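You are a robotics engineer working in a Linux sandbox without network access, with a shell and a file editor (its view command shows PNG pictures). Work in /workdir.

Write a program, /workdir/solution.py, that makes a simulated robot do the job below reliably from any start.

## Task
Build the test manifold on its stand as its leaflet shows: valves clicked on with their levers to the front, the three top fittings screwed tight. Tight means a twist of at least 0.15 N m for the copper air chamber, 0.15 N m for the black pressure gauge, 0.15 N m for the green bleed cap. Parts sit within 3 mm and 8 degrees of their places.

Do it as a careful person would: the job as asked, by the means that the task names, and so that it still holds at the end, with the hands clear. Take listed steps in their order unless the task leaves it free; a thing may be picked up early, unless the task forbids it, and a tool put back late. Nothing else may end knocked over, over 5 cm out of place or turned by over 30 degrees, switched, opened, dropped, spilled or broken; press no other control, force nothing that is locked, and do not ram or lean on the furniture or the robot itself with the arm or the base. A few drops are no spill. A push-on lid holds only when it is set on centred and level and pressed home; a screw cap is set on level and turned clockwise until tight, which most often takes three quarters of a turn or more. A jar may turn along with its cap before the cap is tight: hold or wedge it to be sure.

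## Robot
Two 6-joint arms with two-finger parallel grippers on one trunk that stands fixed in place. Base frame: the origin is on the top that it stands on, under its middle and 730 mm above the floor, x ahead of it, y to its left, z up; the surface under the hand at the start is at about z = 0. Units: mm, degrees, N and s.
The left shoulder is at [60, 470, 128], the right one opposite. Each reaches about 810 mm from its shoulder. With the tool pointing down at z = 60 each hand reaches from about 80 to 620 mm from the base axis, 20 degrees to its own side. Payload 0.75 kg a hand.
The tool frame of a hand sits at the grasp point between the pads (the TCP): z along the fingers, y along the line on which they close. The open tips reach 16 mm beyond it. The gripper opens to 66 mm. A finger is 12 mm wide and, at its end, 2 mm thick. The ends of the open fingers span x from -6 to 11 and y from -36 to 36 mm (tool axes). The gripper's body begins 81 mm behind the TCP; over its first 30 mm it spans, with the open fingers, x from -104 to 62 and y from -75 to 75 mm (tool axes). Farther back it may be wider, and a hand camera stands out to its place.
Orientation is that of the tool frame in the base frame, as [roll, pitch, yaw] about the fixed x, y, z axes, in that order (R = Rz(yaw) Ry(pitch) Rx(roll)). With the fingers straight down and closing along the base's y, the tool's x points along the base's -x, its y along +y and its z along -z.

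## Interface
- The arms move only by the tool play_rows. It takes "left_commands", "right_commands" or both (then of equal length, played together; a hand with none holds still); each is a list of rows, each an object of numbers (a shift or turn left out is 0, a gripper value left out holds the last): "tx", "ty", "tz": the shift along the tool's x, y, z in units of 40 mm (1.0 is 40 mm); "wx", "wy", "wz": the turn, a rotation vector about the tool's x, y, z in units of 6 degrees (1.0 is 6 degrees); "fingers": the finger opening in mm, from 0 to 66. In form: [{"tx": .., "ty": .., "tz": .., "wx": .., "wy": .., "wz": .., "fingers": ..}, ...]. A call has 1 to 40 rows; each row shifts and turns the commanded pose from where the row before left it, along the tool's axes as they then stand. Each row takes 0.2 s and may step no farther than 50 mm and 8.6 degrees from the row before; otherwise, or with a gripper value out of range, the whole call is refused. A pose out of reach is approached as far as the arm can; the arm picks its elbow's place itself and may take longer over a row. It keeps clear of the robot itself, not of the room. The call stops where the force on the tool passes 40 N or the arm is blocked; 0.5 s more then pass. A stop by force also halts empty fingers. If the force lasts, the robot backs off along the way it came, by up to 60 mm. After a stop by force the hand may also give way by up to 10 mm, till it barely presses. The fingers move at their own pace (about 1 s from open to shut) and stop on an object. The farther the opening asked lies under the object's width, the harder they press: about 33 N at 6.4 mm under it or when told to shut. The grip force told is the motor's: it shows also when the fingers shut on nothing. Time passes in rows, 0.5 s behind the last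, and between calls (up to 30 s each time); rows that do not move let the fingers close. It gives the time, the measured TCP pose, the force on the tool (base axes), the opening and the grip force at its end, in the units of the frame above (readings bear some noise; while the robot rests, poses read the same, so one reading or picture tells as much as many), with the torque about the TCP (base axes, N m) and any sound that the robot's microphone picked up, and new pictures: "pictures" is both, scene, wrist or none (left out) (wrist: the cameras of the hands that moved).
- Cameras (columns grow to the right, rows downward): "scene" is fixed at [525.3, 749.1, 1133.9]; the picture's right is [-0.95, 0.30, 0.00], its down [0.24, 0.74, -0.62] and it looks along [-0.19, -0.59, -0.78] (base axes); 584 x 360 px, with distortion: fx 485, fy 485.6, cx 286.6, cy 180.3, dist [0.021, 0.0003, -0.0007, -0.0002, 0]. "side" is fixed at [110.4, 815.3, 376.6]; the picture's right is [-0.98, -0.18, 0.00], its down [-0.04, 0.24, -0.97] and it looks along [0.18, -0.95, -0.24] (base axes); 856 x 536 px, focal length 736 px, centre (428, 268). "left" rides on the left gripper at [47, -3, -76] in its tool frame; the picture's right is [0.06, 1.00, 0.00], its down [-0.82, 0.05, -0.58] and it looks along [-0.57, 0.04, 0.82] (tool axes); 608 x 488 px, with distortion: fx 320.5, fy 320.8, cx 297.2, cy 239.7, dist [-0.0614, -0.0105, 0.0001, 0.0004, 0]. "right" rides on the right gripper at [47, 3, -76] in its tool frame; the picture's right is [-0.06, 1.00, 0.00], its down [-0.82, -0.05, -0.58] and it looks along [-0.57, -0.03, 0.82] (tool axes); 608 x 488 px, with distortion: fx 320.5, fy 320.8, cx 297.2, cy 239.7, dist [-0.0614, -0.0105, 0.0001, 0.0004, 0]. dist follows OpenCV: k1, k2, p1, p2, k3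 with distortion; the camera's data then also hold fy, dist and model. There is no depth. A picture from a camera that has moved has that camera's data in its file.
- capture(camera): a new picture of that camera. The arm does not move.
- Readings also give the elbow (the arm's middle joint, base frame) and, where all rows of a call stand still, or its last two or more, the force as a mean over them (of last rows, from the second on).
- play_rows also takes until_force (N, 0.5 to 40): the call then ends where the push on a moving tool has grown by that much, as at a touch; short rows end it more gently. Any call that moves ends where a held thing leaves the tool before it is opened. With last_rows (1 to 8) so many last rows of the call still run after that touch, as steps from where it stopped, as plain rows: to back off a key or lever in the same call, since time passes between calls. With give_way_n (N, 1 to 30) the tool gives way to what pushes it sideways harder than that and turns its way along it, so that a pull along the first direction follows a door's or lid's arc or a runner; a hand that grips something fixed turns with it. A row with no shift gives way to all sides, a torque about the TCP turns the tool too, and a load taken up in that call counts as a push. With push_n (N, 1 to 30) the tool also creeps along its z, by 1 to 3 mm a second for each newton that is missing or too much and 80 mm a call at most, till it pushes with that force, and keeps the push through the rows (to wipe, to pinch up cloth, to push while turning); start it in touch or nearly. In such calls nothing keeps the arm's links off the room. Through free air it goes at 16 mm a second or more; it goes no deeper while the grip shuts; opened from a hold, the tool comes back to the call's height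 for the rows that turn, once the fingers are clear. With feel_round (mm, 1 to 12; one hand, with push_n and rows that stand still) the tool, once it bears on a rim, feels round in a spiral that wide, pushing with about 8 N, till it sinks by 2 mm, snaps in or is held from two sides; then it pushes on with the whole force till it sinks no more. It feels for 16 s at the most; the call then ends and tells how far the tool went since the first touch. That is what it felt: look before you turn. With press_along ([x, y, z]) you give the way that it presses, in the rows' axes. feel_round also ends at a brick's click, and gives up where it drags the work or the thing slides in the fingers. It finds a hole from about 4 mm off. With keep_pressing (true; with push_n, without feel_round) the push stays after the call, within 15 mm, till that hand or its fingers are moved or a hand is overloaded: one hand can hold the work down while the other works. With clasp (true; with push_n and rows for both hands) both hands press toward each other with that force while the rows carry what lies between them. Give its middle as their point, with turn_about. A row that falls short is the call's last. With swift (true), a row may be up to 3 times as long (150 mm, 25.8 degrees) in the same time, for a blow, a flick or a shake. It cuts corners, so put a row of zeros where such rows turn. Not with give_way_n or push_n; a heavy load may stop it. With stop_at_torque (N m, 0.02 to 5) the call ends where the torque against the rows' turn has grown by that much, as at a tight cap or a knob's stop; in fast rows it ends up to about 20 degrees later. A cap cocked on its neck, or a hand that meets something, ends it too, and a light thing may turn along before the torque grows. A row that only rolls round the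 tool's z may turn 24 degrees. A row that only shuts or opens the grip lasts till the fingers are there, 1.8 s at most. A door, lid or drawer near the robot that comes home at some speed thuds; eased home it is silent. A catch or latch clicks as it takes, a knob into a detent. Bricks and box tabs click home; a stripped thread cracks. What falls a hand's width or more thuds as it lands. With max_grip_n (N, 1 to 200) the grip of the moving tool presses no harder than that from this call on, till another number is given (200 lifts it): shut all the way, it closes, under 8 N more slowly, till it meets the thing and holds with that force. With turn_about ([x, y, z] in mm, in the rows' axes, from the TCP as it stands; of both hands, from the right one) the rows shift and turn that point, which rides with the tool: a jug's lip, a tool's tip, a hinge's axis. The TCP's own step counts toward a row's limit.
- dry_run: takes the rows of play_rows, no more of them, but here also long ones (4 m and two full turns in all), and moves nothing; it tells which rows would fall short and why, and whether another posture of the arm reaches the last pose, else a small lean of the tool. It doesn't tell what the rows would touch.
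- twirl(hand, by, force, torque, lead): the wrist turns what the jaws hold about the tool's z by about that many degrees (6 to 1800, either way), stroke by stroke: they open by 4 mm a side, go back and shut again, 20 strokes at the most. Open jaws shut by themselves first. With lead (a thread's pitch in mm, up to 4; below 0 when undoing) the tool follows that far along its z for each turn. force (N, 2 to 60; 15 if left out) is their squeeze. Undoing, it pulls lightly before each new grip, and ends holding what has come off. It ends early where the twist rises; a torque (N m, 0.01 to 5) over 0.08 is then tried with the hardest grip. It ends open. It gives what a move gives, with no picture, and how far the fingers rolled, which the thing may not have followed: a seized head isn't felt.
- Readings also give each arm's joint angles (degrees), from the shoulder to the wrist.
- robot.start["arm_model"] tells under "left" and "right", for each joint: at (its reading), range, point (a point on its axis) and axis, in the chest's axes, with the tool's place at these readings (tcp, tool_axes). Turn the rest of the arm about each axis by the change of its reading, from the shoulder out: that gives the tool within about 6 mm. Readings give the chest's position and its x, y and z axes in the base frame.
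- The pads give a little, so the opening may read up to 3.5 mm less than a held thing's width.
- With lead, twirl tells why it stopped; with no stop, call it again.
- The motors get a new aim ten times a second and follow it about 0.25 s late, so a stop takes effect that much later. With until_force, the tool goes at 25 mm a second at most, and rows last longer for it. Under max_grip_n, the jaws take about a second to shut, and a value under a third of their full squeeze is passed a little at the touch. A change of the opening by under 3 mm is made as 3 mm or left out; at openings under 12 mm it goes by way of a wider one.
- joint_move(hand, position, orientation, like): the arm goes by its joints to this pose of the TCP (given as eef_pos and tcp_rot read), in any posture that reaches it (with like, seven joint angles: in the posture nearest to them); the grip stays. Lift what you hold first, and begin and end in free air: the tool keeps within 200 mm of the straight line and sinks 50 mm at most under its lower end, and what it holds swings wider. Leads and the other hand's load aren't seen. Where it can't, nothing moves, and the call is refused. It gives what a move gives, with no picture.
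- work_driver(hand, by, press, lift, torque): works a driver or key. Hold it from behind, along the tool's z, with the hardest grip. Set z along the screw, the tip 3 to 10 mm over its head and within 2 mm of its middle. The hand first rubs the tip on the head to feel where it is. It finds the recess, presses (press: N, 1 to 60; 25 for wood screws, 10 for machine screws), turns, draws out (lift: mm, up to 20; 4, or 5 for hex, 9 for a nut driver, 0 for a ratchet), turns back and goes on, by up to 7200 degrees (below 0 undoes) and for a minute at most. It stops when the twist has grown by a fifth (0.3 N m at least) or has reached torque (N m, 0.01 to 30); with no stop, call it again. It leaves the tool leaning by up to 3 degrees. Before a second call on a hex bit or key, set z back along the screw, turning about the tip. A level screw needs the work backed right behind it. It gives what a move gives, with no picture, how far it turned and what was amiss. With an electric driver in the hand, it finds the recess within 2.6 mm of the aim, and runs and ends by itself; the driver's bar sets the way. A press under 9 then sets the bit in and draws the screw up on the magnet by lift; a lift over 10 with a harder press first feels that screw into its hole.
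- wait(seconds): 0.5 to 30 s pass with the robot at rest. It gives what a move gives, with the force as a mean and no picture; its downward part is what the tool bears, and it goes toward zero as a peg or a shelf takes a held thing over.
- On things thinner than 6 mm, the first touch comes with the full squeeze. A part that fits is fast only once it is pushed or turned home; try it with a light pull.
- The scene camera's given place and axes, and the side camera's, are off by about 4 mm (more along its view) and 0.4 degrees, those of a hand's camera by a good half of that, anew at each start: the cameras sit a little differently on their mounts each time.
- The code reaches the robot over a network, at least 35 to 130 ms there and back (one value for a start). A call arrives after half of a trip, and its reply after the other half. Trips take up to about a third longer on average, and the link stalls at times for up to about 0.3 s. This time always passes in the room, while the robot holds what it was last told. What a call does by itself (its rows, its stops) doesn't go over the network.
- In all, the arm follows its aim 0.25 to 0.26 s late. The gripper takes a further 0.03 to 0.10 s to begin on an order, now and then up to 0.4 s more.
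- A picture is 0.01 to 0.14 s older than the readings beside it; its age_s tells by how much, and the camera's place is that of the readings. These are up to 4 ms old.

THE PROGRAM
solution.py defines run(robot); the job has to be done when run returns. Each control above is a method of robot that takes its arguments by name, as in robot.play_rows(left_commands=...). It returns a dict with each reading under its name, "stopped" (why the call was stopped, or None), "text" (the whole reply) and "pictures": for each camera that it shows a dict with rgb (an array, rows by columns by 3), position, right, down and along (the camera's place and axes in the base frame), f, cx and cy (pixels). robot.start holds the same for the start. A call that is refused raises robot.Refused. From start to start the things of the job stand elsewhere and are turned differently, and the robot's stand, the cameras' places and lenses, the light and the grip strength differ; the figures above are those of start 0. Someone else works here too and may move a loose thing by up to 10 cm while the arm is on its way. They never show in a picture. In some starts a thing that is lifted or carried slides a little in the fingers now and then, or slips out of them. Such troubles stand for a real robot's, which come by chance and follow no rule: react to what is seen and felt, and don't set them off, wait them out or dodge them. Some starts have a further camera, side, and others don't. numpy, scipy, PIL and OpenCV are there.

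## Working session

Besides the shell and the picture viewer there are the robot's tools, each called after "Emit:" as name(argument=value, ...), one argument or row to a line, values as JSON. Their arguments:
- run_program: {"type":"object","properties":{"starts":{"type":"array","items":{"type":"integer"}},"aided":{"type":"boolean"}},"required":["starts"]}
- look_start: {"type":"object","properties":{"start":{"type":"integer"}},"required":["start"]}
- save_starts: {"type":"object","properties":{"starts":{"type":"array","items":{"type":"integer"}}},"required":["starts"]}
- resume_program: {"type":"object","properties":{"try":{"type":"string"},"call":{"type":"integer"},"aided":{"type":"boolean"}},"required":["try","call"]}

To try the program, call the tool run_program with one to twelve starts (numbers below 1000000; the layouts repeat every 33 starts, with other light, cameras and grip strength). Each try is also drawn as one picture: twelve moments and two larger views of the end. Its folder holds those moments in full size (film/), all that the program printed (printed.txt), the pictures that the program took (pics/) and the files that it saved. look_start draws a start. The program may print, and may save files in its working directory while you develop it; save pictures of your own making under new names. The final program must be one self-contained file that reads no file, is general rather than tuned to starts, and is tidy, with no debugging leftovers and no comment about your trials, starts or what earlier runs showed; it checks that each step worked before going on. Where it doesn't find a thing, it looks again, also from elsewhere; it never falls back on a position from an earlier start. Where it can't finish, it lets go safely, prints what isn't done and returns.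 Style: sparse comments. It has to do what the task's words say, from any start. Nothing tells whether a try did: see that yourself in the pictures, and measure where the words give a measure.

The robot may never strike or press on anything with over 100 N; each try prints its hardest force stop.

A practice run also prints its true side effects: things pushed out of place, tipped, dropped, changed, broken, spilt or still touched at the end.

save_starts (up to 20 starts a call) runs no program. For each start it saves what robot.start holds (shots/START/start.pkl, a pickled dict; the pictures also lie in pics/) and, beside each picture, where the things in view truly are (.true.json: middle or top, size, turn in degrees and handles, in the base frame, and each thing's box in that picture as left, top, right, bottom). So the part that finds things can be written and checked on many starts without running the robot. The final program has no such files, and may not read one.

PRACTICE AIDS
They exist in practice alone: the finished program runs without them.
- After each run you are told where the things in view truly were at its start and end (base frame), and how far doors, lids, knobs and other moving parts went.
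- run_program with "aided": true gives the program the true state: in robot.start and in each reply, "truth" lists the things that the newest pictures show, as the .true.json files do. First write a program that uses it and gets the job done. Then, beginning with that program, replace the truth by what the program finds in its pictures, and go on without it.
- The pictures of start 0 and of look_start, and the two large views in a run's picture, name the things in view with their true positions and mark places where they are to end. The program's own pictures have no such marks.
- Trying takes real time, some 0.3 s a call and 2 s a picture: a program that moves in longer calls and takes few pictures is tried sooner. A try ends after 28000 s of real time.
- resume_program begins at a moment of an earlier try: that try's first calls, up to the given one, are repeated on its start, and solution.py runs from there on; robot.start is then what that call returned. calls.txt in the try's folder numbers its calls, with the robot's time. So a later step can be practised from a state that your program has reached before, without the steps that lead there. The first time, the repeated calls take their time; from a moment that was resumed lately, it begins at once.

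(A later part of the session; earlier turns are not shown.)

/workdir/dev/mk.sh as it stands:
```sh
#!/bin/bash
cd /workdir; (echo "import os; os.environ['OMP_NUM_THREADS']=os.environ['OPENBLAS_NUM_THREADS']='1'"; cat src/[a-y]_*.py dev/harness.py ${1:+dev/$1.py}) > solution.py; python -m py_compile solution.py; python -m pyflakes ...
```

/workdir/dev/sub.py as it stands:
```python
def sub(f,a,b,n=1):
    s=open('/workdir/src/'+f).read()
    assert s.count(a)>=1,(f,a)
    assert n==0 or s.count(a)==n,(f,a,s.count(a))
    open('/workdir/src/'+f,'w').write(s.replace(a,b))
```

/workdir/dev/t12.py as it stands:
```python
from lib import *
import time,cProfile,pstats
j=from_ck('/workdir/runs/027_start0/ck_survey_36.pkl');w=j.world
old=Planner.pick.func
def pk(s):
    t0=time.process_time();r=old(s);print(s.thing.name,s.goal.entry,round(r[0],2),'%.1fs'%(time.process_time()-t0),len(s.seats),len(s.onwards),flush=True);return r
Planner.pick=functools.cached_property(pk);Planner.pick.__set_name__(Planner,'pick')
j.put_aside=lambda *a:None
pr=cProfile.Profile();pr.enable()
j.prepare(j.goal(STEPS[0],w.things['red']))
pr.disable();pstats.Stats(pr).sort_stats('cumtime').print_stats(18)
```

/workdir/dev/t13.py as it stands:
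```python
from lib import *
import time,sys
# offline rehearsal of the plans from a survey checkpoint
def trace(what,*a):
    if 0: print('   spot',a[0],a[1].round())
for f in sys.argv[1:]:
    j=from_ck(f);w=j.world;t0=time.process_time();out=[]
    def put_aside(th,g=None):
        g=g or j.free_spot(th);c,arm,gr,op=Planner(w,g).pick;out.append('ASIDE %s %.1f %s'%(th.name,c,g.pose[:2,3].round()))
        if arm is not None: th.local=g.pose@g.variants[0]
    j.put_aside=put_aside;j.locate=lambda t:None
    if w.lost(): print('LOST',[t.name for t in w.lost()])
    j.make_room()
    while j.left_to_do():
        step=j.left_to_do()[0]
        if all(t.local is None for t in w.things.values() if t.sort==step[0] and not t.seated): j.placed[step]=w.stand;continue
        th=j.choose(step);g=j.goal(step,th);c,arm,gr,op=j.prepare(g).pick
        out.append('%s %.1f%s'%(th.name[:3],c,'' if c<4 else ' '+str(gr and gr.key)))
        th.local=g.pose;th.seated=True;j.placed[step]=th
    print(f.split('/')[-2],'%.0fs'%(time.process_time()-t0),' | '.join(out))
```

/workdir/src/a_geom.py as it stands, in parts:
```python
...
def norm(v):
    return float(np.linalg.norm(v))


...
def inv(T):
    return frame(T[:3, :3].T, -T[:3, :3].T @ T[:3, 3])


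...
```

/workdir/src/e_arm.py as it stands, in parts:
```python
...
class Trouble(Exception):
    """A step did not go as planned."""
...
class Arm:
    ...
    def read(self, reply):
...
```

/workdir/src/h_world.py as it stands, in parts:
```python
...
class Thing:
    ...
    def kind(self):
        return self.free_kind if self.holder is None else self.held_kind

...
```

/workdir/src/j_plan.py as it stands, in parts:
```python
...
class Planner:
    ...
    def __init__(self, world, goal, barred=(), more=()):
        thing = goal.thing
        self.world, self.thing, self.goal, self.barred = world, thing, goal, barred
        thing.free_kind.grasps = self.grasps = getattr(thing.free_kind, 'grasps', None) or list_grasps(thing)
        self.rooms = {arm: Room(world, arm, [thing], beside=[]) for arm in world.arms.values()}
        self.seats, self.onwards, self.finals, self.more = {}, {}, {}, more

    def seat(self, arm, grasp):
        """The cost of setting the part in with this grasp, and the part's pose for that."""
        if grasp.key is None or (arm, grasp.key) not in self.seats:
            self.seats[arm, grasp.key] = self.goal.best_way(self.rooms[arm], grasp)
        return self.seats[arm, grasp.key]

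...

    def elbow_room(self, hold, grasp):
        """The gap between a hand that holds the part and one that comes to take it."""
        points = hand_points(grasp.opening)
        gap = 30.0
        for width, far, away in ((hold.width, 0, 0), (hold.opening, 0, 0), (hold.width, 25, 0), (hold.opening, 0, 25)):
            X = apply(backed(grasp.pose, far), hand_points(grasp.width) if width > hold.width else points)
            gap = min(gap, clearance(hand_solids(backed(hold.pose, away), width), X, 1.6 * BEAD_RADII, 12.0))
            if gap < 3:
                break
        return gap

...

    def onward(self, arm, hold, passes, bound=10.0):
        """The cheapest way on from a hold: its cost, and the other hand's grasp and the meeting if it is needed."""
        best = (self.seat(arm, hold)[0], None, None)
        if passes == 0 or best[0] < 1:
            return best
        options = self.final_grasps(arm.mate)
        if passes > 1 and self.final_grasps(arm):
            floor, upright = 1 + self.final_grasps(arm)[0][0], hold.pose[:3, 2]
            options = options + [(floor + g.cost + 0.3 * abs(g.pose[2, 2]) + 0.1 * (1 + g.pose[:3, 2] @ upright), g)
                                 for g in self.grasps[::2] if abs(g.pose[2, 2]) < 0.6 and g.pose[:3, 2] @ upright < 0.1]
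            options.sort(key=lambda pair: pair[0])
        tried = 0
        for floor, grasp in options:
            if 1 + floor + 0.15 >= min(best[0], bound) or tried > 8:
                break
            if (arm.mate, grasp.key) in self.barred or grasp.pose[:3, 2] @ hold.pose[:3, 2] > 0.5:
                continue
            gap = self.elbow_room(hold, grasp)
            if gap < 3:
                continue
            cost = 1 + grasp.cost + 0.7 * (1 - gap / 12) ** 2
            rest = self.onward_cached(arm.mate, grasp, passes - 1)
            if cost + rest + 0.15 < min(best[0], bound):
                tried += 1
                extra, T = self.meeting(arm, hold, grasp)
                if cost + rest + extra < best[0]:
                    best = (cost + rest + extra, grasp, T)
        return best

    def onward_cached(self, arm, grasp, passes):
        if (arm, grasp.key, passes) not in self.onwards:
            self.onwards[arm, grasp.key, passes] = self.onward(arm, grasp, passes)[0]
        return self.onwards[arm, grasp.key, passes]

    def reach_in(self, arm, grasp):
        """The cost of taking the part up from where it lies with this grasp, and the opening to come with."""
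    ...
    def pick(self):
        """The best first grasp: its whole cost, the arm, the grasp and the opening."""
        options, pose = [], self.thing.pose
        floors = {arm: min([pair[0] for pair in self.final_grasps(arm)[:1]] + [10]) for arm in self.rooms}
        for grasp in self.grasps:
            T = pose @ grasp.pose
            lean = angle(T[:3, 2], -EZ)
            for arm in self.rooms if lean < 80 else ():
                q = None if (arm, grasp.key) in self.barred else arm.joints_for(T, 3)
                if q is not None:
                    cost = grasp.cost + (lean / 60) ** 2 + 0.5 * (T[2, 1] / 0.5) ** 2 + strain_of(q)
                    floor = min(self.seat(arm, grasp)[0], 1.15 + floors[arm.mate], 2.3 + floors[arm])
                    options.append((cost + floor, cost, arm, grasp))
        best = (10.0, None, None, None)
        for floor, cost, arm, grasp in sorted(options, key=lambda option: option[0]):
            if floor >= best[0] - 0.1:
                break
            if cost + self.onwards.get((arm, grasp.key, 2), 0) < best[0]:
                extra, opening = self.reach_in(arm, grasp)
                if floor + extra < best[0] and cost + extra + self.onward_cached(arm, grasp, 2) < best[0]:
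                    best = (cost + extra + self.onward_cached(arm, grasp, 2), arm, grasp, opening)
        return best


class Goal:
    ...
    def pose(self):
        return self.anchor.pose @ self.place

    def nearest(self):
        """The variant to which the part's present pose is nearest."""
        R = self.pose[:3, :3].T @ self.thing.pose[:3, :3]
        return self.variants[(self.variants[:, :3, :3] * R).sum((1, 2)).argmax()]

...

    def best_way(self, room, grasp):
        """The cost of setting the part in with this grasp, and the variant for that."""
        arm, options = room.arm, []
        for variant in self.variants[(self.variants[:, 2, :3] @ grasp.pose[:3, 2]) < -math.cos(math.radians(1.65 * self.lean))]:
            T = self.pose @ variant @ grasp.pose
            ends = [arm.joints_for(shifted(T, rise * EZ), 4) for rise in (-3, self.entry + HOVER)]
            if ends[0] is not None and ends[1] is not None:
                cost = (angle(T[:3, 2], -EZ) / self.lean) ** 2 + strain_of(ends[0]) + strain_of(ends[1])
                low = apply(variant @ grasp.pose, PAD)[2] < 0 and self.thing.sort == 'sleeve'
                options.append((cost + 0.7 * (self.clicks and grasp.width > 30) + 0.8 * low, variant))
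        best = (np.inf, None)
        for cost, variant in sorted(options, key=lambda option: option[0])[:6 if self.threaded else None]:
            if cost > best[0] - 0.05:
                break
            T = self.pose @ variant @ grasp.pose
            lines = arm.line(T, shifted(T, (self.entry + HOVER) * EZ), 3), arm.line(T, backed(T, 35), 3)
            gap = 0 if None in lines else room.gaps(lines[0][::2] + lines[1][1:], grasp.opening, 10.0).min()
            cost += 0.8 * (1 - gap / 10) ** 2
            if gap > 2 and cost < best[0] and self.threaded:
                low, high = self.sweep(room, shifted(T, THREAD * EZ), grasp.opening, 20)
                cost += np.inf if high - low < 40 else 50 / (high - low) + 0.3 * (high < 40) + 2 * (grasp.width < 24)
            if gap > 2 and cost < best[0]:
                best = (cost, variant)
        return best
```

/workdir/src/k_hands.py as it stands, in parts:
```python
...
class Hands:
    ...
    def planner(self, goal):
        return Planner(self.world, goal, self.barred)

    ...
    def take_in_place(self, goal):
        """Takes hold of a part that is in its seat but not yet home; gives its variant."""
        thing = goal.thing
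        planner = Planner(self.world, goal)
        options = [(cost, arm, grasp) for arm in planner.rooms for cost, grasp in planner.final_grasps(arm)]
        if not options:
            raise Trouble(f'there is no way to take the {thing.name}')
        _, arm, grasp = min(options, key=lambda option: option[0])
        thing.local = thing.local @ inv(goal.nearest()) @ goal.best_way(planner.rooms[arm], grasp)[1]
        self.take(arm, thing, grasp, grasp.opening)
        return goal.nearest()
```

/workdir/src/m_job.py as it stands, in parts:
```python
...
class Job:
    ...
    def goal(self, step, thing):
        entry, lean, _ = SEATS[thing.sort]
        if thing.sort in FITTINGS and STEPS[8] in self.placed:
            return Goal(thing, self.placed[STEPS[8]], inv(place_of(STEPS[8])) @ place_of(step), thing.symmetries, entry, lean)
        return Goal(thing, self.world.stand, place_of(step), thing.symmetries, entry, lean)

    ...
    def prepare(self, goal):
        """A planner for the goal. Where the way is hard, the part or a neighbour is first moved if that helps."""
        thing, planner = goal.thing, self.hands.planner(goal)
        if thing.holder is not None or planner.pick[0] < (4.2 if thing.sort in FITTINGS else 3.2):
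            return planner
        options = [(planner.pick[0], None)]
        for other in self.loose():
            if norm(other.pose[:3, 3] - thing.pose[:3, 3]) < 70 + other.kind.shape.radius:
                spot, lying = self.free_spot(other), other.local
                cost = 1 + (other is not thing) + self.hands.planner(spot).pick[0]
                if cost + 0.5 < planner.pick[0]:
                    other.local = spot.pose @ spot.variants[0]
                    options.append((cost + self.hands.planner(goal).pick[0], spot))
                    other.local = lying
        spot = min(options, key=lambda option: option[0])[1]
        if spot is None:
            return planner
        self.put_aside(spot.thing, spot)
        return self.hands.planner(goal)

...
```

```bash
cd /workdir/dev; export OMP_NUM_THREADS=1 OPENBLAS_NUM_THREADS=1; python - <<'E'
from sub import sub
s=open('/workdir/src/j_plan.py').read()
a=s.index('    def seat(self');b=s.index('    def elbow_room')
s=s[:a]+'''    def ways(self, arm, grasp):
        if grasp.key is None or (arm, grasp.key) not in self.reached:
            self.reached[arm, grasp.key] = self.goal.ways(arm, grasp)
        return self.reached[arm, grasp.key]

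    def floor(self, arm, grasp):
        """A lower bound on what seat gives."""
        return min([cost for cost, _ in self.ways(arm, grasp)], default=np.inf)

    def seat(self, arm, grasp):
        """The cost of setting the part in with this grasp, and the goal's variant for that."""
        if grasp.key is None or (arm, grasp.key) not in self.seats:
            self.seats[arm, grasp.key] = self.goal.best_way(self.rooms[arm], grasp, self.ways(arm, grasp))
        return self.seats[arm, grasp.key]

    def final_grasps(self, arm):
        """The grasps that may do for setting the part in, by a lower bound on their cost."""
        if arm not in self.finals:
            costs = [(grasp.cost + self.floor(arm, grasp), grasp) for grasp in self.grasps]
            self.finals[arm] = sorted((pair for pair in costs if pair[0] < 8), key=lambda pair: pair[0])
        return self.finals[arm]

    def best_final(self, arm):
        best = (10.0, None)
        for floor, grasp in self.final_grasps(arm):
            if floor < best[0] and grasp.cost + self.seat(arm, grasp)[0] < best[0]:
                best = (grasp.cost + self.seat(arm, grasp)[0], grasp)
        return best

'''+s[b:]
open('/workdir/src/j_plan.py','w').write(s)
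sub('j_plan.py',"self.seats, self.onwards, self.finals, self.more = {}, {}, {}, more","self.reached, self.seats, self.onwards, self.finals, self.more = {}, {}, {}, {}, more")
sub('j_plan.py','''        if passes > 1 and self.final_grasps(arm):
            floor, upright = 1 + self.final_grasps(arm)[0][0], hold.pose[:3, 2]''','''        if passes > 1:
            floor, upright = 1 + self.best_final(arm)[0], hold.pose[:3, 2]''')
sub('j_plan.py',"floors = {arm: min([pair[0] for pair in self.final_grasps(arm)[:1]] + [10]) for arm in self.rooms}","floors = {arm: self.best_final(arm)[0] for arm in self.rooms}")
sub('j_plan.py',"floor = min(self.seat(arm, grasp)[0], 1.15","floor = min(max(self.floor(arm, grasp), floors[arm] - grasp.cost), 1.15")
sub('j_plan.py','''    def best_way(self, room, grasp):
        """The cost of setting the part in with this grasp, and the variant for that."""
        arm, options = room.arm, []
''','''    def ways(self, arm, grasp):
        """The best few variants that the arm reaches with this grasp, with their costs."""
        options = []
''')
sub('j_plan.py','''        best = (np.inf, None)
        for cost, variant in sorted(options, key=lambda option: option[0])[:6 if self.threaded else None]:
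''','''        options.sort(key=lambda option: option[0])
        return options[:4] + options[4::2 + 2 * self.threaded]

    def best_way(self, room, grasp, ways):
        """The cheapest of these ways in which the hand keeps clear."""
        arm, best = room.arm, (np.inf, None)
        for cost, variant in ways:
''')
sub('k_hands.py','''        options = [(cost, arm, grasp) for arm in planner.rooms for cost, grasp in planner.final_grasps(arm)]
        if not options:
            raise Trouble(f'there is no way to take the {thing.name}')
        _, arm, grasp = min(options, key=lambda option: option[0])
        thing.local = thing.local @ inv(goal.nearest()) @ goal.best_way(planner.rooms[arm], grasp)[1]
''','''        arm = min(planner.rooms, key=lambda arm: planner.best_final(arm)[0])
        grasp = planner.best_final(arm)[1]
        if grasp is None:
            raise Trouble(f'there is no way to take the {thing.name}')
        thing.local = thing.local @ inv(goal.nearest()) @ planner.seat(arm, grasp)[1]
''')
E
timeout 500 python t12.py | cut -c1-150 | grep -v '^$' | head -16;  python t13.py '/workdir/runs/027_start[4]/ck_survey*'
```

```text
red 18.8 3.95 1.6s 9 3
pipe 1 0.0 1.83 99.3s 166 280
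pipe 2 0.0 1.83 71.1s 165 162
red 0.0 3.21 2.2s 24 8
sleeve 2 0.0 0.12 1.9s 2 1
red 18.8 4.02 1.8s 10 4
         109160826 function calls (109093475 primitive calls) in 182.253 seconds
   Ordered by: cumulative time
   List reduced from 226 to 18 due to restriction <18>
   ncalls  tottime  percall  cumtime  percall filename:lineno(function)
        1    0.013    0.013  182.253  182.253 /workdir/src/m_job.py:159(prepare)
        6    0.001    0.000  180.027   30.005 /workdir/dev/t12.py:5(pk)
        6    0.088    0.015  180.025   30.004 /workdir/src/j_plan.py:183(pick)
 67017/73    0.076    0.000  140.251    1.921 /workdir/src/j_plan.py:162(onward_cached)
   458/51    1.284    0.003  140.247    2.750 /workdir/src/j_plan.py:133(onward)
027_start[4] 40s red 0.3 | yel 1.1 | blu 1.5 | pip 1.0 | pip 1.2 | pip 1.8 | sle 1.9 | sle 0.1 | hea 0.0 | cap 0.6 | gau 3.3 | cha 3.6
```

```bash
cd /workdir/dev; export OMP_NUM_THREADS=1 OPENBLAS_NUM_THREADS=1; python - <<'E'
from sub import sub
sub('j_plan.py',"            if floor >= best[0] - 0.1:\n","            if floor >= best[0] - 0.1 or (best[1] is not None and len(self.onwards) > 60):\n")
sub('j_plan.py',"            if 1 + floor + 0.15 >= min(best[0], bound) or tried > 8:","            if 1 + floor + 0.15 >= best[0] or tried > (8 if best[0] < 10 else 30):")
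sub('j_plan.py',"def onward(self, arm, hold, passes, bound=10.0):","def onward(self, arm, hold, passes):")
sub('j_plan.py',"            if cost + rest + 0.15 < min(best[0], bound):\n                tried += 1\n","            tried += 0.25\n            if cost + rest + 0.15 < min(best[0], 10):\n                tried += 0.75\n")
sub('m_job.py',"            if norm(other.pose[:3, 3] - thing.pose[:3, 3]) < 70 + other.kind.shape.radius:\n","            if norm(other.pose[:3, 3] - thing.pose[:3, 3]) < 55 + other.kind.shape.radius and other.sort != 'pipe':\n")
E
./mk.sh; python t13.py '/workdir/runs/027_start0/ck_survey*' '/workdir/runs/027_start4/ck_survey*'
```

```text
027_start0 37s ASIDE header 0.0 [ 152. -196.] | red 4.0 | yel 1.1 | ASIDE blue 0.0 [152. -52.] | blu 0.0 | pip 0.3 | pip 1.0 | pip 1.8 | sle 0.5 | sle 0.1 | hea 0.0 | cap 0.5 | gau 0.2 | cha 3.7
027_start4 43s red 0.3 | yel 1.1 | ASIDE blue 0.2 [152.  44.] | blu 0.1 | pip 1.0 | pip 1.2 | pip 1.8 | sle 1.9 | sle 0.1 | hea 0.0 | cap 0.6 | gau 3.3 | cha 3.6
```

```bash
cd /workdir/dev; export OMP_NUM_THREADS=1 OPENBLAS_NUM_THREADS=1; python - <<'E'
from sub import sub
s=open('/workdir/src/j_plan.py').read()
a=s.index("            if floor >= best[0] - 0.1 or");b=s.index("        return best\n\n\nclass Goal")
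s=s[:a]+'''            if floor >= best[0] - 0.1:
                break
            passes = 2 if best[1] is None or len(self.onwards) < 80 else 0
            if cost + (self.onwards.get((arm, grasp.key, 2), 0) if passes else self.floor(arm, grasp)) < best[0]:
                extra, opening = self.reach_in(arm, grasp)
                if floor + extra < best[0] and cost + extra + self.onward_cached(arm, grasp, passes) < best[0]:
                    best = (cost + extra + self.onward_cached(arm, grasp, passes), arm, grasp, opening)
'''+s[b:]
open('/workdir/src/j_plan.py','w').write(s)
E
./mk.sh; python t13.py '/workdir/runs/027_start4/ck_survey*'
```

```text
027_start4 42s red 0.3 | yel 1.1 | blu 1.5 | pip 1.0 | pip 1.2 | pip 1.8 | sle 1.9 | sle 0.1 | hea 0.0 | cap 0.6 | gau 3.3 | cha 3.6
```

Emit:
run_program(
  starts=[0,1,2,3,5,6,7,8,9,13],
)

```text
start 0: the program ran to its end; ended at 1473 s after 841 calls; force stops 0; side effects: none; picture: runs/029_start0/film.png
truly, at the start (base frame, mm): copper pipe middle [498.0, 239.0, 62.0], turned -81.0 degrees; copper pipe middle [443.0, 230.0, 62.0], turned -81.0 degrees; copper pipe middle [388.0, 221.0, 62.0], turned -81.0 degrees; foam pipe sleeve middle [174.0, 25.0, 27.0], turned 79.0 degrees; foam pipe sleeve middle [325.0, 137.0, 39.0], turned 22.0 degrees; brass header middle [332.0, -225.0, 44.0], turned 87.0 degrees; red shut-off valve middle [381.0, 143.0, 26.0], turned -135.0 degrees; yellow shut-off valve middle [174.0, 132.0, 14.0], turned -6.0 degrees; blue shut-off valve middle [495.0, 155.0, 47.0], turned -81.0 degrees; copper air chamber middle [561.0, -380.0, 14.0], turned 143.0 degrees; black pressure gauge middle [430.0, -406.0, 19.0], turned 121.0 degrees; green bleed cap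 middle [186.0, -380.0, 14.0], turned 79.0 degrees; pipe peg board middle [391.0, 181.0, 15.0], turned -81.0 degrees; fittings peg board middle [333.0, -322.0, 11.0], turned -79.0 degrees; blue touch-up pot middle [355.0, 375.0, 24.0], turned -90.0 degrees; owners label middle [470.0, 385.0, 75.0], turned -90.0 degrees
truly, at the end (base frame, mm): copper pipe middle [360.0, -170.0, 130.0], turned 54.0 degrees; copper pipe middle [360.0, -90.0, 130.0], turned -107.0 degrees; copper pipe middle [360.0, -10.0, 130.0], turned -96.0 degrees; foam pipe sleeve middle [360.0, -170.0, 127.0], turned 17.0 degrees; foam pipe sleeve middle [360.0, -10.0, 127.0], turned -17.0 degrees; brass header middle [360.0, -90.0, 192.0], turned 90.0 degrees; red shut-off valve middle [354.0, -10.0, 65.0], turned -91.0 degrees; yellow shut-off valve middle [354.0, -90.0, 65.0], turned -90.0 degrees; blue shut-off valve middle [353.0, -170.0, 65.0], turned -90.0 degrees; copper air chamber middle [561.0, -380.0, 14.0], turned 143.0 degrees; black pressure gauge middle [430.0, -406.0, 19.0], turned 121.0 degrees; green bleed cap middle [186.0, -380.0, 14.0], turned 79.0 degrees; red key box middle [260.0, 375.0, 15.0], turned -87.0 degrees; blue touch-up pot middle [355.0, 375.0, 24.0], turned -90.0 degrees; yellow knob box middle [260.0, 465.0, 18.0], turned -87.0 degrees; fittings peg board middle [334.0, -322.0, 11.0], turned -79.0 degrees
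Stopped: the right arm was stopped: True

start 1: the program ran to its end; ended at 1845 s after 926 calls; force stops 0; side effects: none; picture: runs/029_start1/film.png
truly, at the start (base frame, mm): copper pipe middle [485.0, 135.0, 62.0], turned -90.0 degrees; copper pipe middle [429.0, 135.0, 62.0], turned -90.0 degrees; copper pipe middle [373.0, 135.0, 62.0], turned -90.0 degrees; foam pipe sleeve middle [498.0, 218.0, 27.0], turned 128.0 degrees; foam pipe sleeve middle [199.0, 82.0, 27.0], turned 0.0 degrees; brass header middle [215.0, -199.0, 38.0], turned -78.0 degrees; red shut-off valve middle [428.0, 52.0, 26.0], turned 116.0 degrees; yellow shut-off valve middle [268.0, 53.0, 47.0], turned -90.0 degrees; blue shut-off valve middle [535.0, 30.0, 18.0], turned -45.0 degrees; copper air chamber middle [505.0, -382.0, 25.0], turned 156.0 degrees; black pressure gauge middle [362.0, -492.0, 19.0], turned 14.0 degrees; green bleed cap middle [363.0, -371.0, 26.0], turned 59.0 degrees; pipe peg board middle [370.0, 95.0, 15.0], turned -90.0 degrees; blue touch-up pot middle [355.0, 325.0, 24.0], turned -90.0 degrees; owners label middle [470.0, 335.0, 75.0], turned -90.0 degrees; fittings peg board middle [378.0, -366.0, 11.0], turned -91.0 degrees
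truly, at the end (base frame, mm): copper pipe middle [360.0, -220.0, 130.0], turned 33.0 degrees; copper pipe middle [360.0, -140.0, 130.0], turned 13.0 degrees; copper pipe middle [360.0, -60.0, 130.0], turned -103.0 degrees; foam pipe sleeve middle [360.0, -220.0, 127.0], turned -113.0 degrees; foam pipe sleeve middle [360.0, -60.0, 127.0], turned -28.0 degrees; brass header middle [360.0, -140.0, 192.0], turned -90.0 degrees; red shut-off valve middle [354.0, -60.0, 65.0], turned -91.0 degrees; yellow shut-off valve middle [353.0, -140.0, 65.0], turned -91.0 degrees; blue shut-off valve middle [353.0, -220.0, 65.0], turned -90.0 degrees; copper air chamber middle [359.0, -60.0, 251.0], turned 85.0 degrees; black pressure gauge middle [360.0, -140.0, 231.0], turned -136.0 degrees; green bleed cap middle [360.0, -220.0, 226.0], turned 77.0 degrees; red key box middle [260.0, 325.0, 15.0], turned -87.0 degrees; yellow knob box middle [260.0, 415.0, 18.0], turned -87.0 degrees; blue touch-up pot middle [355.0, 325.0, 24.0], turned -90.0 degrees; green touch-up pot middle [355.0, 415.0, 24.0], turned -90.0 degrees

start 2: the program ran to its end; ended at 538 s after 269 calls; force stops 0; side effects: none; picture: runs/029_start2/film.png
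truly, at the start (base frame, mm): copper pipe middle [360.0, 228.0, 62.0], turned -90.0 degrees; copper pipe middle [304.0, 228.0, 62.0], turned -90.0 degrees; copper pipe middle [248.0, 229.0, 62.0], turned -90.0 degrees; foam pipe sleeve middle [181.0, 288.0, 27.0], turned -119.0 degrees; foam pipe sleeve middle [221.0, -46.0, 27.0], turned -141.0 degrees; brass header middle [349.0, -214.0, 44.0], turned 178.0 degrees; red shut-off valve middle [237.0, 123.0, 26.0], turned -67.0 degrees; yellow shut-off valve middle [128.0, 105.0, 22.0], turned -99.0 degrees; blue shut-off valve middle [408.0, 145.0, 20.0], turned -44.0 degrees; copper air chamber middle [445.0, -98.0, 14.0], turned 30.0 degrees; black pressure gauge middle [282.0, -455.0, 19.0], turned -151.0 degrees; green bleed cap middle [198.0, -448.0, 14.0], turned 63.0 degrees; owners label middle [420.0, 385.0, 75.0], turned -90.0 degrees; label feeder middle [446.0, 385.0, 38.0], turned -90.0 degrees; blue touch-up pot middle [305.0, 375.0, 24.0], turned -90.0 degrees; green touch-up pot middle [305.0, 465.0, 24.0], turned -90.0 degrees
truly, at the end (base frame, mm): copper pipe middle [360.0, 228.0, 62.0], turned -90.0 degrees; copper pipe middle [304.0, 228.0, 62.0], turned -90.0 degrees; copper pipe middle [248.0, 229.0, 62.0], turned -90.0 degrees; foam pipe sleeve middle [181.0, 288.0, 27.0], turned -119.0 degrees; foam pipe sleeve middle [221.0, -46.0, 27.0], turned -141.0 degrees; brass header middle [132.0, -195.0, 32.0], turned -90.0 degrees; red shut-off valve middle [304.0, -11.0, 65.0], turned -83.0 degrees; yellow shut-off valve middle [128.0, 105.0, 22.0], turned -99.0 degrees; blue shut-off valve middle [408.0, 145.0, 20.0], turned -44.0 degrees; copper air chamber middle [417.0, -462.0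, 14.0], turned 90.0 degrees; black pressure gauge middle [282.0, -455.0, 19.0], turned -151.0 degrees; green bleed cap middle [198.0, -448.0, 14.0], turned 63.0 degrees; blue touch-up pot middle [305.0, 375.0, 24.0], turned -90.0 degrees; red key box middle [210.0, 375.0, 15.0], turned -87.0 degrees; owners label middle [420.0, 385.0, 75.0], turned -90.0 degrees; yellow knob box middle [210.0, 465.0, 18.0], turned -87.0 degrees
Stopped: the red is not in its place

start 3: the program ran to its end; ended at 1873 s after 961 calls; force stops 0; side effects: none; picture: runs/029_start3/film.png
truly, at the start (base frame, mm): copper pipe middle [490.0, 120.0, 62.0], turned -84.0 degrees; copper pipe middle [434.0, 115.0, 62.0], turned -84.0 degrees; copper pipe middle [379.0, 109.0, 62.0], turned -84.0 degrees; foam pipe sleeve middle [155.0, 103.0, 27.0], turned 58.0 degrees; foam pipe sleeve middle [488.0, -67.0, 27.0], turned 172.0 degrees; brass header middle [267.0, -568.0, 32.0], turned -54.0 degrees; red shut-off valve middle [348.0, 29.0, 26.0], turned 144.0 degrees; yellow shut-off valve middle [216.0, -18.0, 18.0], turned -148.0 degrees; blue shut-off valve middle [482.0, 37.0, 47.0], turned -84.0 degrees; copper air chamber middle [523.0, -125.0, 14.0], turned -127.0 degrees; black pressure gauge middle [241.0, -145.0, 19.0], turned 68.0 degrees; green bleed cap middle [496.0, -431.0, 26.0], turned 142.0 degrees; blue touch-up pot middle [355.0, 275.0, 24.0], turned -90.0 degrees; pipe peg board middle [380.0, 69.0, 15.0], turned -84.0 degrees; owners label middle [470.0, 285.0, 75.0], turned -90.0 degrees; red key box middle [260.0, 275.0, 15.0], turned -87.0 degrees
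truly, at the end (base frame, mm): copper pipe middle [360.0, -270.0, 130.0], turned -34.0 degrees; copper pipe middle [360.0, -190.0, 130.0], turned 34.0 degrees; copper pipe middle [360.0, -110.0, 130.0], turned -101.0 degrees; foam pipe sleeve middle [359.0, -270.0, 127.0], turned 22.0 degrees; foam pipe sleeve middle [360.0, -110.0, 127.0], turned 163.0 degrees; brass header middle [359.0, -190.0, 192.0], turned 90.0 degrees; red shut-off valve middle [354.0, -110.0, 65.0], turned -90.0 degrees; yellow shut-off valve middle [354.0, -190.0, 65.0], turned -86.0 degrees; blue shut-off valve middle [353.0, -270.0, 65.0], turned -89.0 degrees; copper air chamber middle [523.0, -125.0, 14.0], turned -127.0 degrees; black pressure gauge middle [359.0, -190.0, 231.0], turned 40.0 degrees; green bleed cap middle [359.0, -270.0, 226.0], turned 66.0 degrees; yellow knob box middle [260.0, 365.0, 18.0], turned -87.0 degrees; red key box middle [260.0, 275.0, 15.0], turned -87.0 degrees; green touch-up pot middle [355.0, 365.0, 24.0], turned -90.0 degrees; blue touch-up pot middle [355.0, 275.0, 24.0], turned -90.0 degrees
Stopped: there is no way to take the chamber

start 5: the program ran to its end; ended at 330 s after 103 calls; force stops 0; side effects: none; picture: runs/029_start5/film.png
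truly, at the start (base frame, mm): copper pipe middle [458.0, 95.0, 62.0], turned -89.0 degrees; copper pipe middle [402.0, 94.0, 62.0], turned -89.0 degrees; copper pipe middle [346.0, 93.0, 62.0], turned -89.0 degrees; foam pipe sleeve middle [100.0, -5.0, 27.0], turned 68.0 degrees; foam pipe sleeve middle [302.0, -34.0, 25.0], turned -3.0 degrees; brass header middle [158.0, -183.0, 32.0], turned 90.0 degrees; red shut-off valve middle [368.0, 11.0, 47.0], turned -89.0 degrees; yellow shut-off valve middle [269.0, 22.0, 26.0], turned 165.0 degrees; blue shut-off valve middle [424.0, 38.0, 26.0], turned 122.0 degrees; copper air chamber middle [369.0, -540.0, 13.0], turned 37.0 degrees; black pressure gauge middle [488.0, -510.0, 19.0], turned 40.0 degrees; green bleed cap middle [347.0, -558.0, 14.0], turned -170.0 degrees; pipe peg board middle [344.0, 53.0, 15.0], turned -89.0 degrees; fittings peg board middle [315.0, -421.0, 11.0], turned -82.0 degrees; blue touch-up pot middle [305.0, 275.0, 24.0], turned -90.0 degrees; owners label middle [420.0, 285.0, 75.0], turned -90.0 degrees
truly, at the end (base frame, mm): copper pipe middle [458.0, 95.0, 62.0], turned -89.0 degrees; copper pipe middle [402.0, 94.0, 62.0], turned -89.0 degrees; copper pipe middle [346.0, 93.0, 62.0], turned -89.0 degrees; foam pipe sleeve middle [100.0, -5.0, 27.0], turned 68.0 degrees; foam pipe sleeve middle [302.0, -34.0, 25.0], turned -3.0 degrees; brass header middle [158.0, -183.0, 32.0], turned 90.0 degrees; red shut-off valve middle [304.0, -110.0, 65.0], turned -91.0 degrees; yellow shut-off valve middle [269.0, 22.0, 26.0], turned 165.0 degrees; blue shut-off valve middle [424.0, 38.0, 26.0], turned 122.0 degrees; copper air chamber middle [369.0, -540.0, 13.0], turned 37.0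 degrees; black pressure gauge middle [488.0, -510.0, 19.0], turned 40.0 degrees; green bleed cap middle [347.0, -558.0, 14.0], turned -170.0 degrees; yellow knob box middle [210.0, 365.0, 18.0], turned -87.0 degrees; green touch-up pot middle [305.0, 365.0, 24.0], turned -90.0 degrees; red key box middle [210.0, 275.0, 15.0], turned -87.0 degrees; blue touch-up pot middle [305.0, 275.0, 24.0], turned -90.0 degrees
truly, parts that move: brown carton right wall turns from 90 (shut) to 0 (open) degrees: 2 at the start, 2 to 2 on the way, 2 at the end
Stopped: there is no way to take the yellow

start 6: the program ran to its end; ended at 1622 s after 781 calls; force stops 0; side effects: none; picture: runs/029_start6/film.png
truly, at the start (base frame, mm): copper pipe middle [512.0, 182.0, 62.0], turned -97.0 degrees; copper pipe middle [457.0, 189.0, 62.0], turned -97.0 degrees; copper pipe middle [401.0, 196.0, 62.0], turned -97.0 degrees; foam pipe sleeve middle [455.0, -15.0, 27.0], turned -26.0 degrees; foam pipe sleeve middle [180.0, 85.0, 27.0], turned -178.0 degrees; brass header middle [384.0, -212.0, 38.0], turned -143.0 degrees; red shut-off valve middle [411.0, 112.0, 47.0], turned -97.0 degrees; yellow shut-off valve middle [337.0, 105.0, 26.0], turned -38.0 degrees; blue shut-off valve middle [486.0, 103.0, 47.0], turned -97.0 degrees; copper air chamber middle [383.0, -396.0, 25.0], turned 73.0 degrees; black pressure gauge middle [247.0, -42.0, 19.0], turned -162.0 degrees; green bleed cap middle [510.0, -330.0, 26.0], turned -172.0 degrees; pipe peg board middle [393.0, 157.0, 15.0], turned -97.0 degrees; fittings peg board middle [378.0, -339.0, 11.0], turned -88.0 degrees; blue touch-up pot middle [355.0, 375.0, 24.0], turned -90.0 degrees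; owners label middle [470.0, 385.0, 75.0], turned -90.0 degrees
truly, at the end (base frame, mm): copper pipe middle [359.0, -170.0, 130.0], turned 55.0 degrees; copper pipe middle [360.0, -90.0, 130.0], turned -125.0 degrees; copper pipe middle [360.0, -10.0, 130.0], turned -126.0 degrees; foam pipe sleeve middle [360.0, -10.0, 127.0], turned -56.0 degrees; foam pipe sleeve middle [358.0, -170.0, 127.0], turned 156.0 degrees; brass header middle [359.0, -90.0, 192.0], turned -91.0 degrees; red shut-off valve middle [354.0, -10.0, 65.0], turned -89.0 degrees; yellow shut-off valve middle [353.0, -90.0, 65.0], turned -91.0 degrees; blue shut-off valve middle [353.0, -170.0, 65.0], turned -91.0 degrees; copper air chamber middle [360.0, -10.0, 251.0], turned -112.0 degrees; black pressure gauge middle [359.0, -90.0, 231.0], turned 173.0 degrees; green bleed cap middle [358.0, -170.0, 226.0], turned -171.0 degrees; red key box middle [260.0, 375.0, 15.0], turned -87.0 degrees; blue touch-up pot middle [355.0, 375.0, 24.0], turned -90.0 degrees; yellow knob box middle [260.0, 465.0, 18.0], turned -87.0 degrees; green touch-up pot middle [355.0, 465.0, 24.0], turned -90.0 degrees

start 7: the program ran to its end; ended at 1697 s after 819 calls; force stops 0; side effects: none; picture: runs/029_start7/film.png
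truly, at the start (base frame, mm): copper pipe middle [497.0, 213.0, 62.0], turned -79.0 degrees; copper pipe middle [442.0, 202.0, 62.0], turned -79.0 degrees; copper pipe middle [387.0, 191.0, 62.0], turned -79.0 degrees; foam pipe sleeve middle [221.0, -83.0, 27.0], turned -138.0 degrees; foam pipe sleeve middle [487.0, -39.0, 27.0], turned 78.0 degrees; brass header middle [318.0, -235.0, 44.0], turned -157.0 degrees; red shut-off valve middle [423.0, 114.0, 47.0], turned -79.0 degrees; yellow shut-off valve middle [145.0, 104.0, 14.0], turned 176.0 degrees; blue shut-off valve middle [496.0, 129.0, 47.0], turned -79.0 degrees; copper air chamber middle [454.0, -441.0, 19.0], turned -16.0 degrees; black pressure gauge middle [536.0, -400.0, 19.0], turned -109.0 degrees; green bleed cap middle [526.0, -299.0, 14.0], turned -47.0 degrees; pipe peg board middle [391.0, 151.0, 15.0], turned -79.0 degrees; fittings peg board middle [368.0, -340.0, 11.0], turned -89.0 degrees; blue touch-up pot middle [355.0, 375.0, 24.0], turned -90.0 degrees; leaflet middle [664.0, -90.0, 133.0], turned -90.0 degrees
truly, at the end (base frame, mm): copper pipe middle [359.0, -170.0, 130.0], turned -34.0 degrees; copper pipe middle [360.0, -90.0, 130.0], turned -102.0 degrees; copper pipe middle [360.0, -10.0, 130.0], turned -102.0 degrees; foam pipe sleeve middle [359.0, -169.0, 127.0], turned -165.0 degrees; foam pipe sleeve middle [360.0, -10.0, 127.0], turned 116.0 degrees; brass header middle [359.0, -90.0, 192.0], turned -90.0 degrees; red shut-off valve middle [354.0, -10.0, 65.0], turned -91.0 degrees; yellow shut-off valve middle [354.0, -90.0, 65.0], turned -91.0 degrees; blue shut-off valve middle [353.0, -170.0, 65.0], turned -91.0 degrees; copper air chamber middle [359.0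, -10.0, 251.0], turned 95.0 degrees; black pressure gauge middle [359.0, -90.0, 231.0], turned -165.0 degrees; green bleed cap middle [358.0, -170.0, 226.0], turned -24.0 degrees; red key box middle [260.0, 375.0, 15.0], turned -87.0 degrees; blue touch-up pot middle [355.0, 375.0, 24.0], turned -90.0 degrees; yellow knob box middle [260.0, 465.0, 18.0], turned -87.0 degrees; green touch-up pot middle [355.0, 465.0, 24.0], turned -90.0 degrees

start 8: the program ran to its end; ended at 1918 s after 977 calls; force stops 0; side effects: none; picture: runs/029_start8/film.png
truly, at the start (base frame, mm): copper pipe middle [485.0, 108.0, 62.0], turned -103.0 degrees; copper pipe middle [431.0, 120.0, 62.0], turned -103.0 degrees; copper pipe middle [376.0, 133.0, 62.0], turned -103.0 degrees; foam pipe sleeve middle [316.0, -41.0, 16.0], turned -169.0 degrees; foam pipe sleeve middle [195.0, -41.0, 27.0], turned -116.0 degrees; brass header middle [201.0, -197.0, 32.0], turned -176.0 degrees; red shut-off valve middle [378.0, 49.0, 47.0], turned -103.0 degrees; yellow shut-off valve middle [256.0, 77.0, 47.0], turned -103.0 degrees; blue shut-off valve middle [473.0, 52.0, 26.0], turned -175.0 degrees; copper air chamber middle [368.0, -368.0, 14.0], turned -85.0 degrees; black pressure gauge middle [476.0, -412.0, 31.0], turned -56.0 degrees; green bleed cap middle [171.0, -255.0, 14.0], turned -168.0 degrees; pipe peg board middle [364.0, 95.0, 15.0], turned -103.0 degrees; leaflet middle [657.0, -154.0, 133.0], turned -90.0 degrees; fittings peg board middle [359.0, -460.0, 11.0], turned -84.0 degrees; red key box middle [260.0, 275.0, 15.0], turned -87.0 degrees
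truly, at the end (base frame, mm): copper pipe middle [360.0, -270.0, 130.0], turned 33.0 degrees; copper pipe middle [360.0, -190.0, 130.0], turned 32.0 degrees; copper pipe middle [360.0, -110.0, 130.0], turned -126.0 degrees; foam pipe sleeve middle [360.0, -110.0, 127.0], turned -16.0 degrees; foam pipe sleeve middle [359.0, -270.0, 127.0], turned -157.0 degrees; brass header middle [360.0, -190.0, 192.0], turned -90.0 degrees; red shut-off valve middle [354.0, -110.0, 65.0], turned -91.0 degrees; yellow shut-off valve middle [353.0, -190.0, 65.0], turned -90.0 degrees; blue shut-off valve middle [353.0, -270.0, 65.0], turned -90.0 degrees; copper air chamber middle [360.0, -110.0, 251.0], turned -17.0 degrees; black pressure gauge middle [360.0, -190.0, 231.0], turned 113.0 degrees; green bleed cap middle [359.0, -270.0, 226.0], turned -179.0 degrees; yellow knob box middle [260.0, 365.0, 18.0], turned -87.0 degrees; red key box middle [260.0, 275.0, 15.0], turned -87.0 degrees; green touch-up pot middle [355.0, 365.0, 24.0], turned -90.0 degrees; blue touch-up pot middle [355.0, 275.0, 24.0], turned -90.0 degrees

start 9: the program ran to its end; ended at 1745 s after 868 calls; force stops 0; side effects: none; picture: runs/029_start9/film.png
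truly, at the start (base frame, mm): copper pipe middle [435.0, 185.0, 62.0], turned -90.0 degrees; copper pipe middle [379.0, 185.0, 62.0], turned -90.0 degrees; copper pipe middle [323.0, 185.0, 62.0], turned -90.0 degrees; foam pipe sleeve middle [289.0, 273.0, 27.0], turned -115.0 degrees; foam pipe sleeve middle [404.0, -105.0, 16.0], turned 99.0 degrees; brass header middle [453.0, -177.0, 32.0], turned -96.0 degrees; red shut-off valve middle [328.0, 74.0, 26.0], turned -137.0 degrees; yellow shut-off valve middle [120.0, 119.0, 14.0], turned 55.0 degrees; blue shut-off valve middle [418.0, 103.0, 47.0], turned -90.0 degrees; copper air chamber middle [289.0, -284.0, 26.0], turned -8.0 degrees; black pressure gauge middle [375.0, -354.0, 31.0], turned 70.0 degrees; green bleed cap middle [172.0, -300.0, 26.0], turned -72.0 degrees; pipe peg board middle [320.0, 145.0, 15.0], turned -90.0 degrees; fittings peg board middle [313.0, -342.0, 11.0], turned -92.0 degrees; owners label middle [420.0, 385.0, 75.0], turned -90.0 degrees; blue touch-up pot middle [305.0, 375.0, 24.0], turned -90.0 degrees
truly, at the end (base frame, mm): copper pipe middle [308.0, -170.0, 130.0], turned 56.0 degrees; copper pipe middle [310.0, -90.0, 130.0], turned -13.0 degrees; copper pipe middle [310.0, -10.0, 130.0], turned -173.0 degrees; foam pipe sleeve middle [308.0, -170.0, 127.0], turned -145.0 degrees; foam pipe sleeve middle [310.0, -10.0, 127.0], turned 26.0 degrees; brass header middle [308.0, -90.0, 192.0], turned -91.0 degrees; red shut-off valve middle [304.0, -10.0, 65.0], turned -92.0 degrees; yellow shut-off valve middle [304.0, -90.0, 65.0], turned -91.0 degrees; blue shut-off valve middle [303.0, -170.0, 65.0], turned -91.0 degrees; copper air chamber middle [308.0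, -10.0, 251.0], turned -164.0 degrees; black pressure gauge middle [308.0, -90.0, 231.0], turned 112.0 degrees; green bleed cap middle [307.0, -170.0, 226.0], turned -50.0 degrees; red key box middle [210.0, 375.0, 15.0], turned -87.0 degrees; blue touch-up pot middle [305.0, 375.0, 24.0], turned -90.0 degrees; owners label middle [420.0, 385.0, 75.0], turned -90.0 degrees; yellow knob box middle [210.0, 465.0, 18.0], turned -87.0 degrees

start 13: the program ran to its end; ended at 1965 s after 955 calls; force stops 0; side effects: none; picture: runs/029_start13/film.png
truly, at the start (base frame, mm): copper pipe middle [474.0, 198.0, 62.0], turned -88.0 degrees; copper pipe middle [418.0, 196.0, 62.0], turned -88.0 degrees; copper pipe middle [362.0, 194.0, 62.0], turned -88.0 degrees; foam pipe sleeve middle [289.0, 273.0, 27.0], turned 140.0 degrees; foam pipe sleeve middle [165.0, -58.0, 27.0], turned 157.0 degrees; brass header middle [204.0, -287.0, 39.0], turned 179.0 degrees; red shut-off valve middle [337.0, 118.0, 26.0], turned -157.0 degrees; yellow shut-off valve middle [147.0, 114.0, 14.0], turned 125.0 degrees; blue shut-off valve middle [461.0, 115.0, 47.0], turned -88.0 degrees; copper air chamber middle [411.0, -229.0, 18.0], turned 65.0 degrees; black pressure gauge middle [227.0, -427.0, 25.0], turned -49.0 degrees; green bleed cap middle [354.0, -121.0, 26.0], turned -87.0 degrees; pipe peg board middle [360.0, 153.0, 15.0], turned -88.0 degrees; owners label middle [470.0, 385.0, 75.0], turned -90.0 degrees; blue touch-up pot middle [355.0, 375.0, 24.0], turned -90.0 degrees; red key box middle [260.0, 375.0, 15.0], turned -87.0 degrees
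truly, at the end (base frame, mm): copper pipe middle [358.0, -169.0, 130.0], turned 33.0 degrees; copper pipe middle [360.0, -90.0, 130.0], turned -125.0 degrees; copper pipe middle [360.0, -10.0, 130.0], turned -103.0 degrees; foam pipe sleeve middle [357.0, -169.0, 127.0], turned -5.0 degrees; foam pipe sleeve middle [360.0, -10.0, 127.0], turned 133.0 degrees; brass header middle [358.0, -90.0, 192.0], turned -91.0 degrees; red shut-off valve middle [354.0, -10.0, 65.0], turned -91.0 degrees; yellow shut-off valve middle [354.0, -90.0, 65.0], turned -91.0 degrees; blue shut-off valve middle [353.0, -170.0, 65.0], turned -92.0 degrees; copper air chamber middle [358.0, -9.0, 251.0], turned -118.0 degrees; black pressure gauge middle [358.0, -89.0, 231.0], turned 19.0 degrees; green bleed cap middle [356.0, -169.0, 227.0], turned -104.0 degrees; red key box middle [260.0, 375.0, 15.0], turned -87.0 degrees; blue touch-up pot middle [355.0, 375.0, 24.0], turned -90.0 degrees; yellow knob box middle [260.0, 465.0, 18.0], turned -87.0 degrees; green touch-up pot middle [355.0, 465.0, 24.0], turned -90.0 degrees
```

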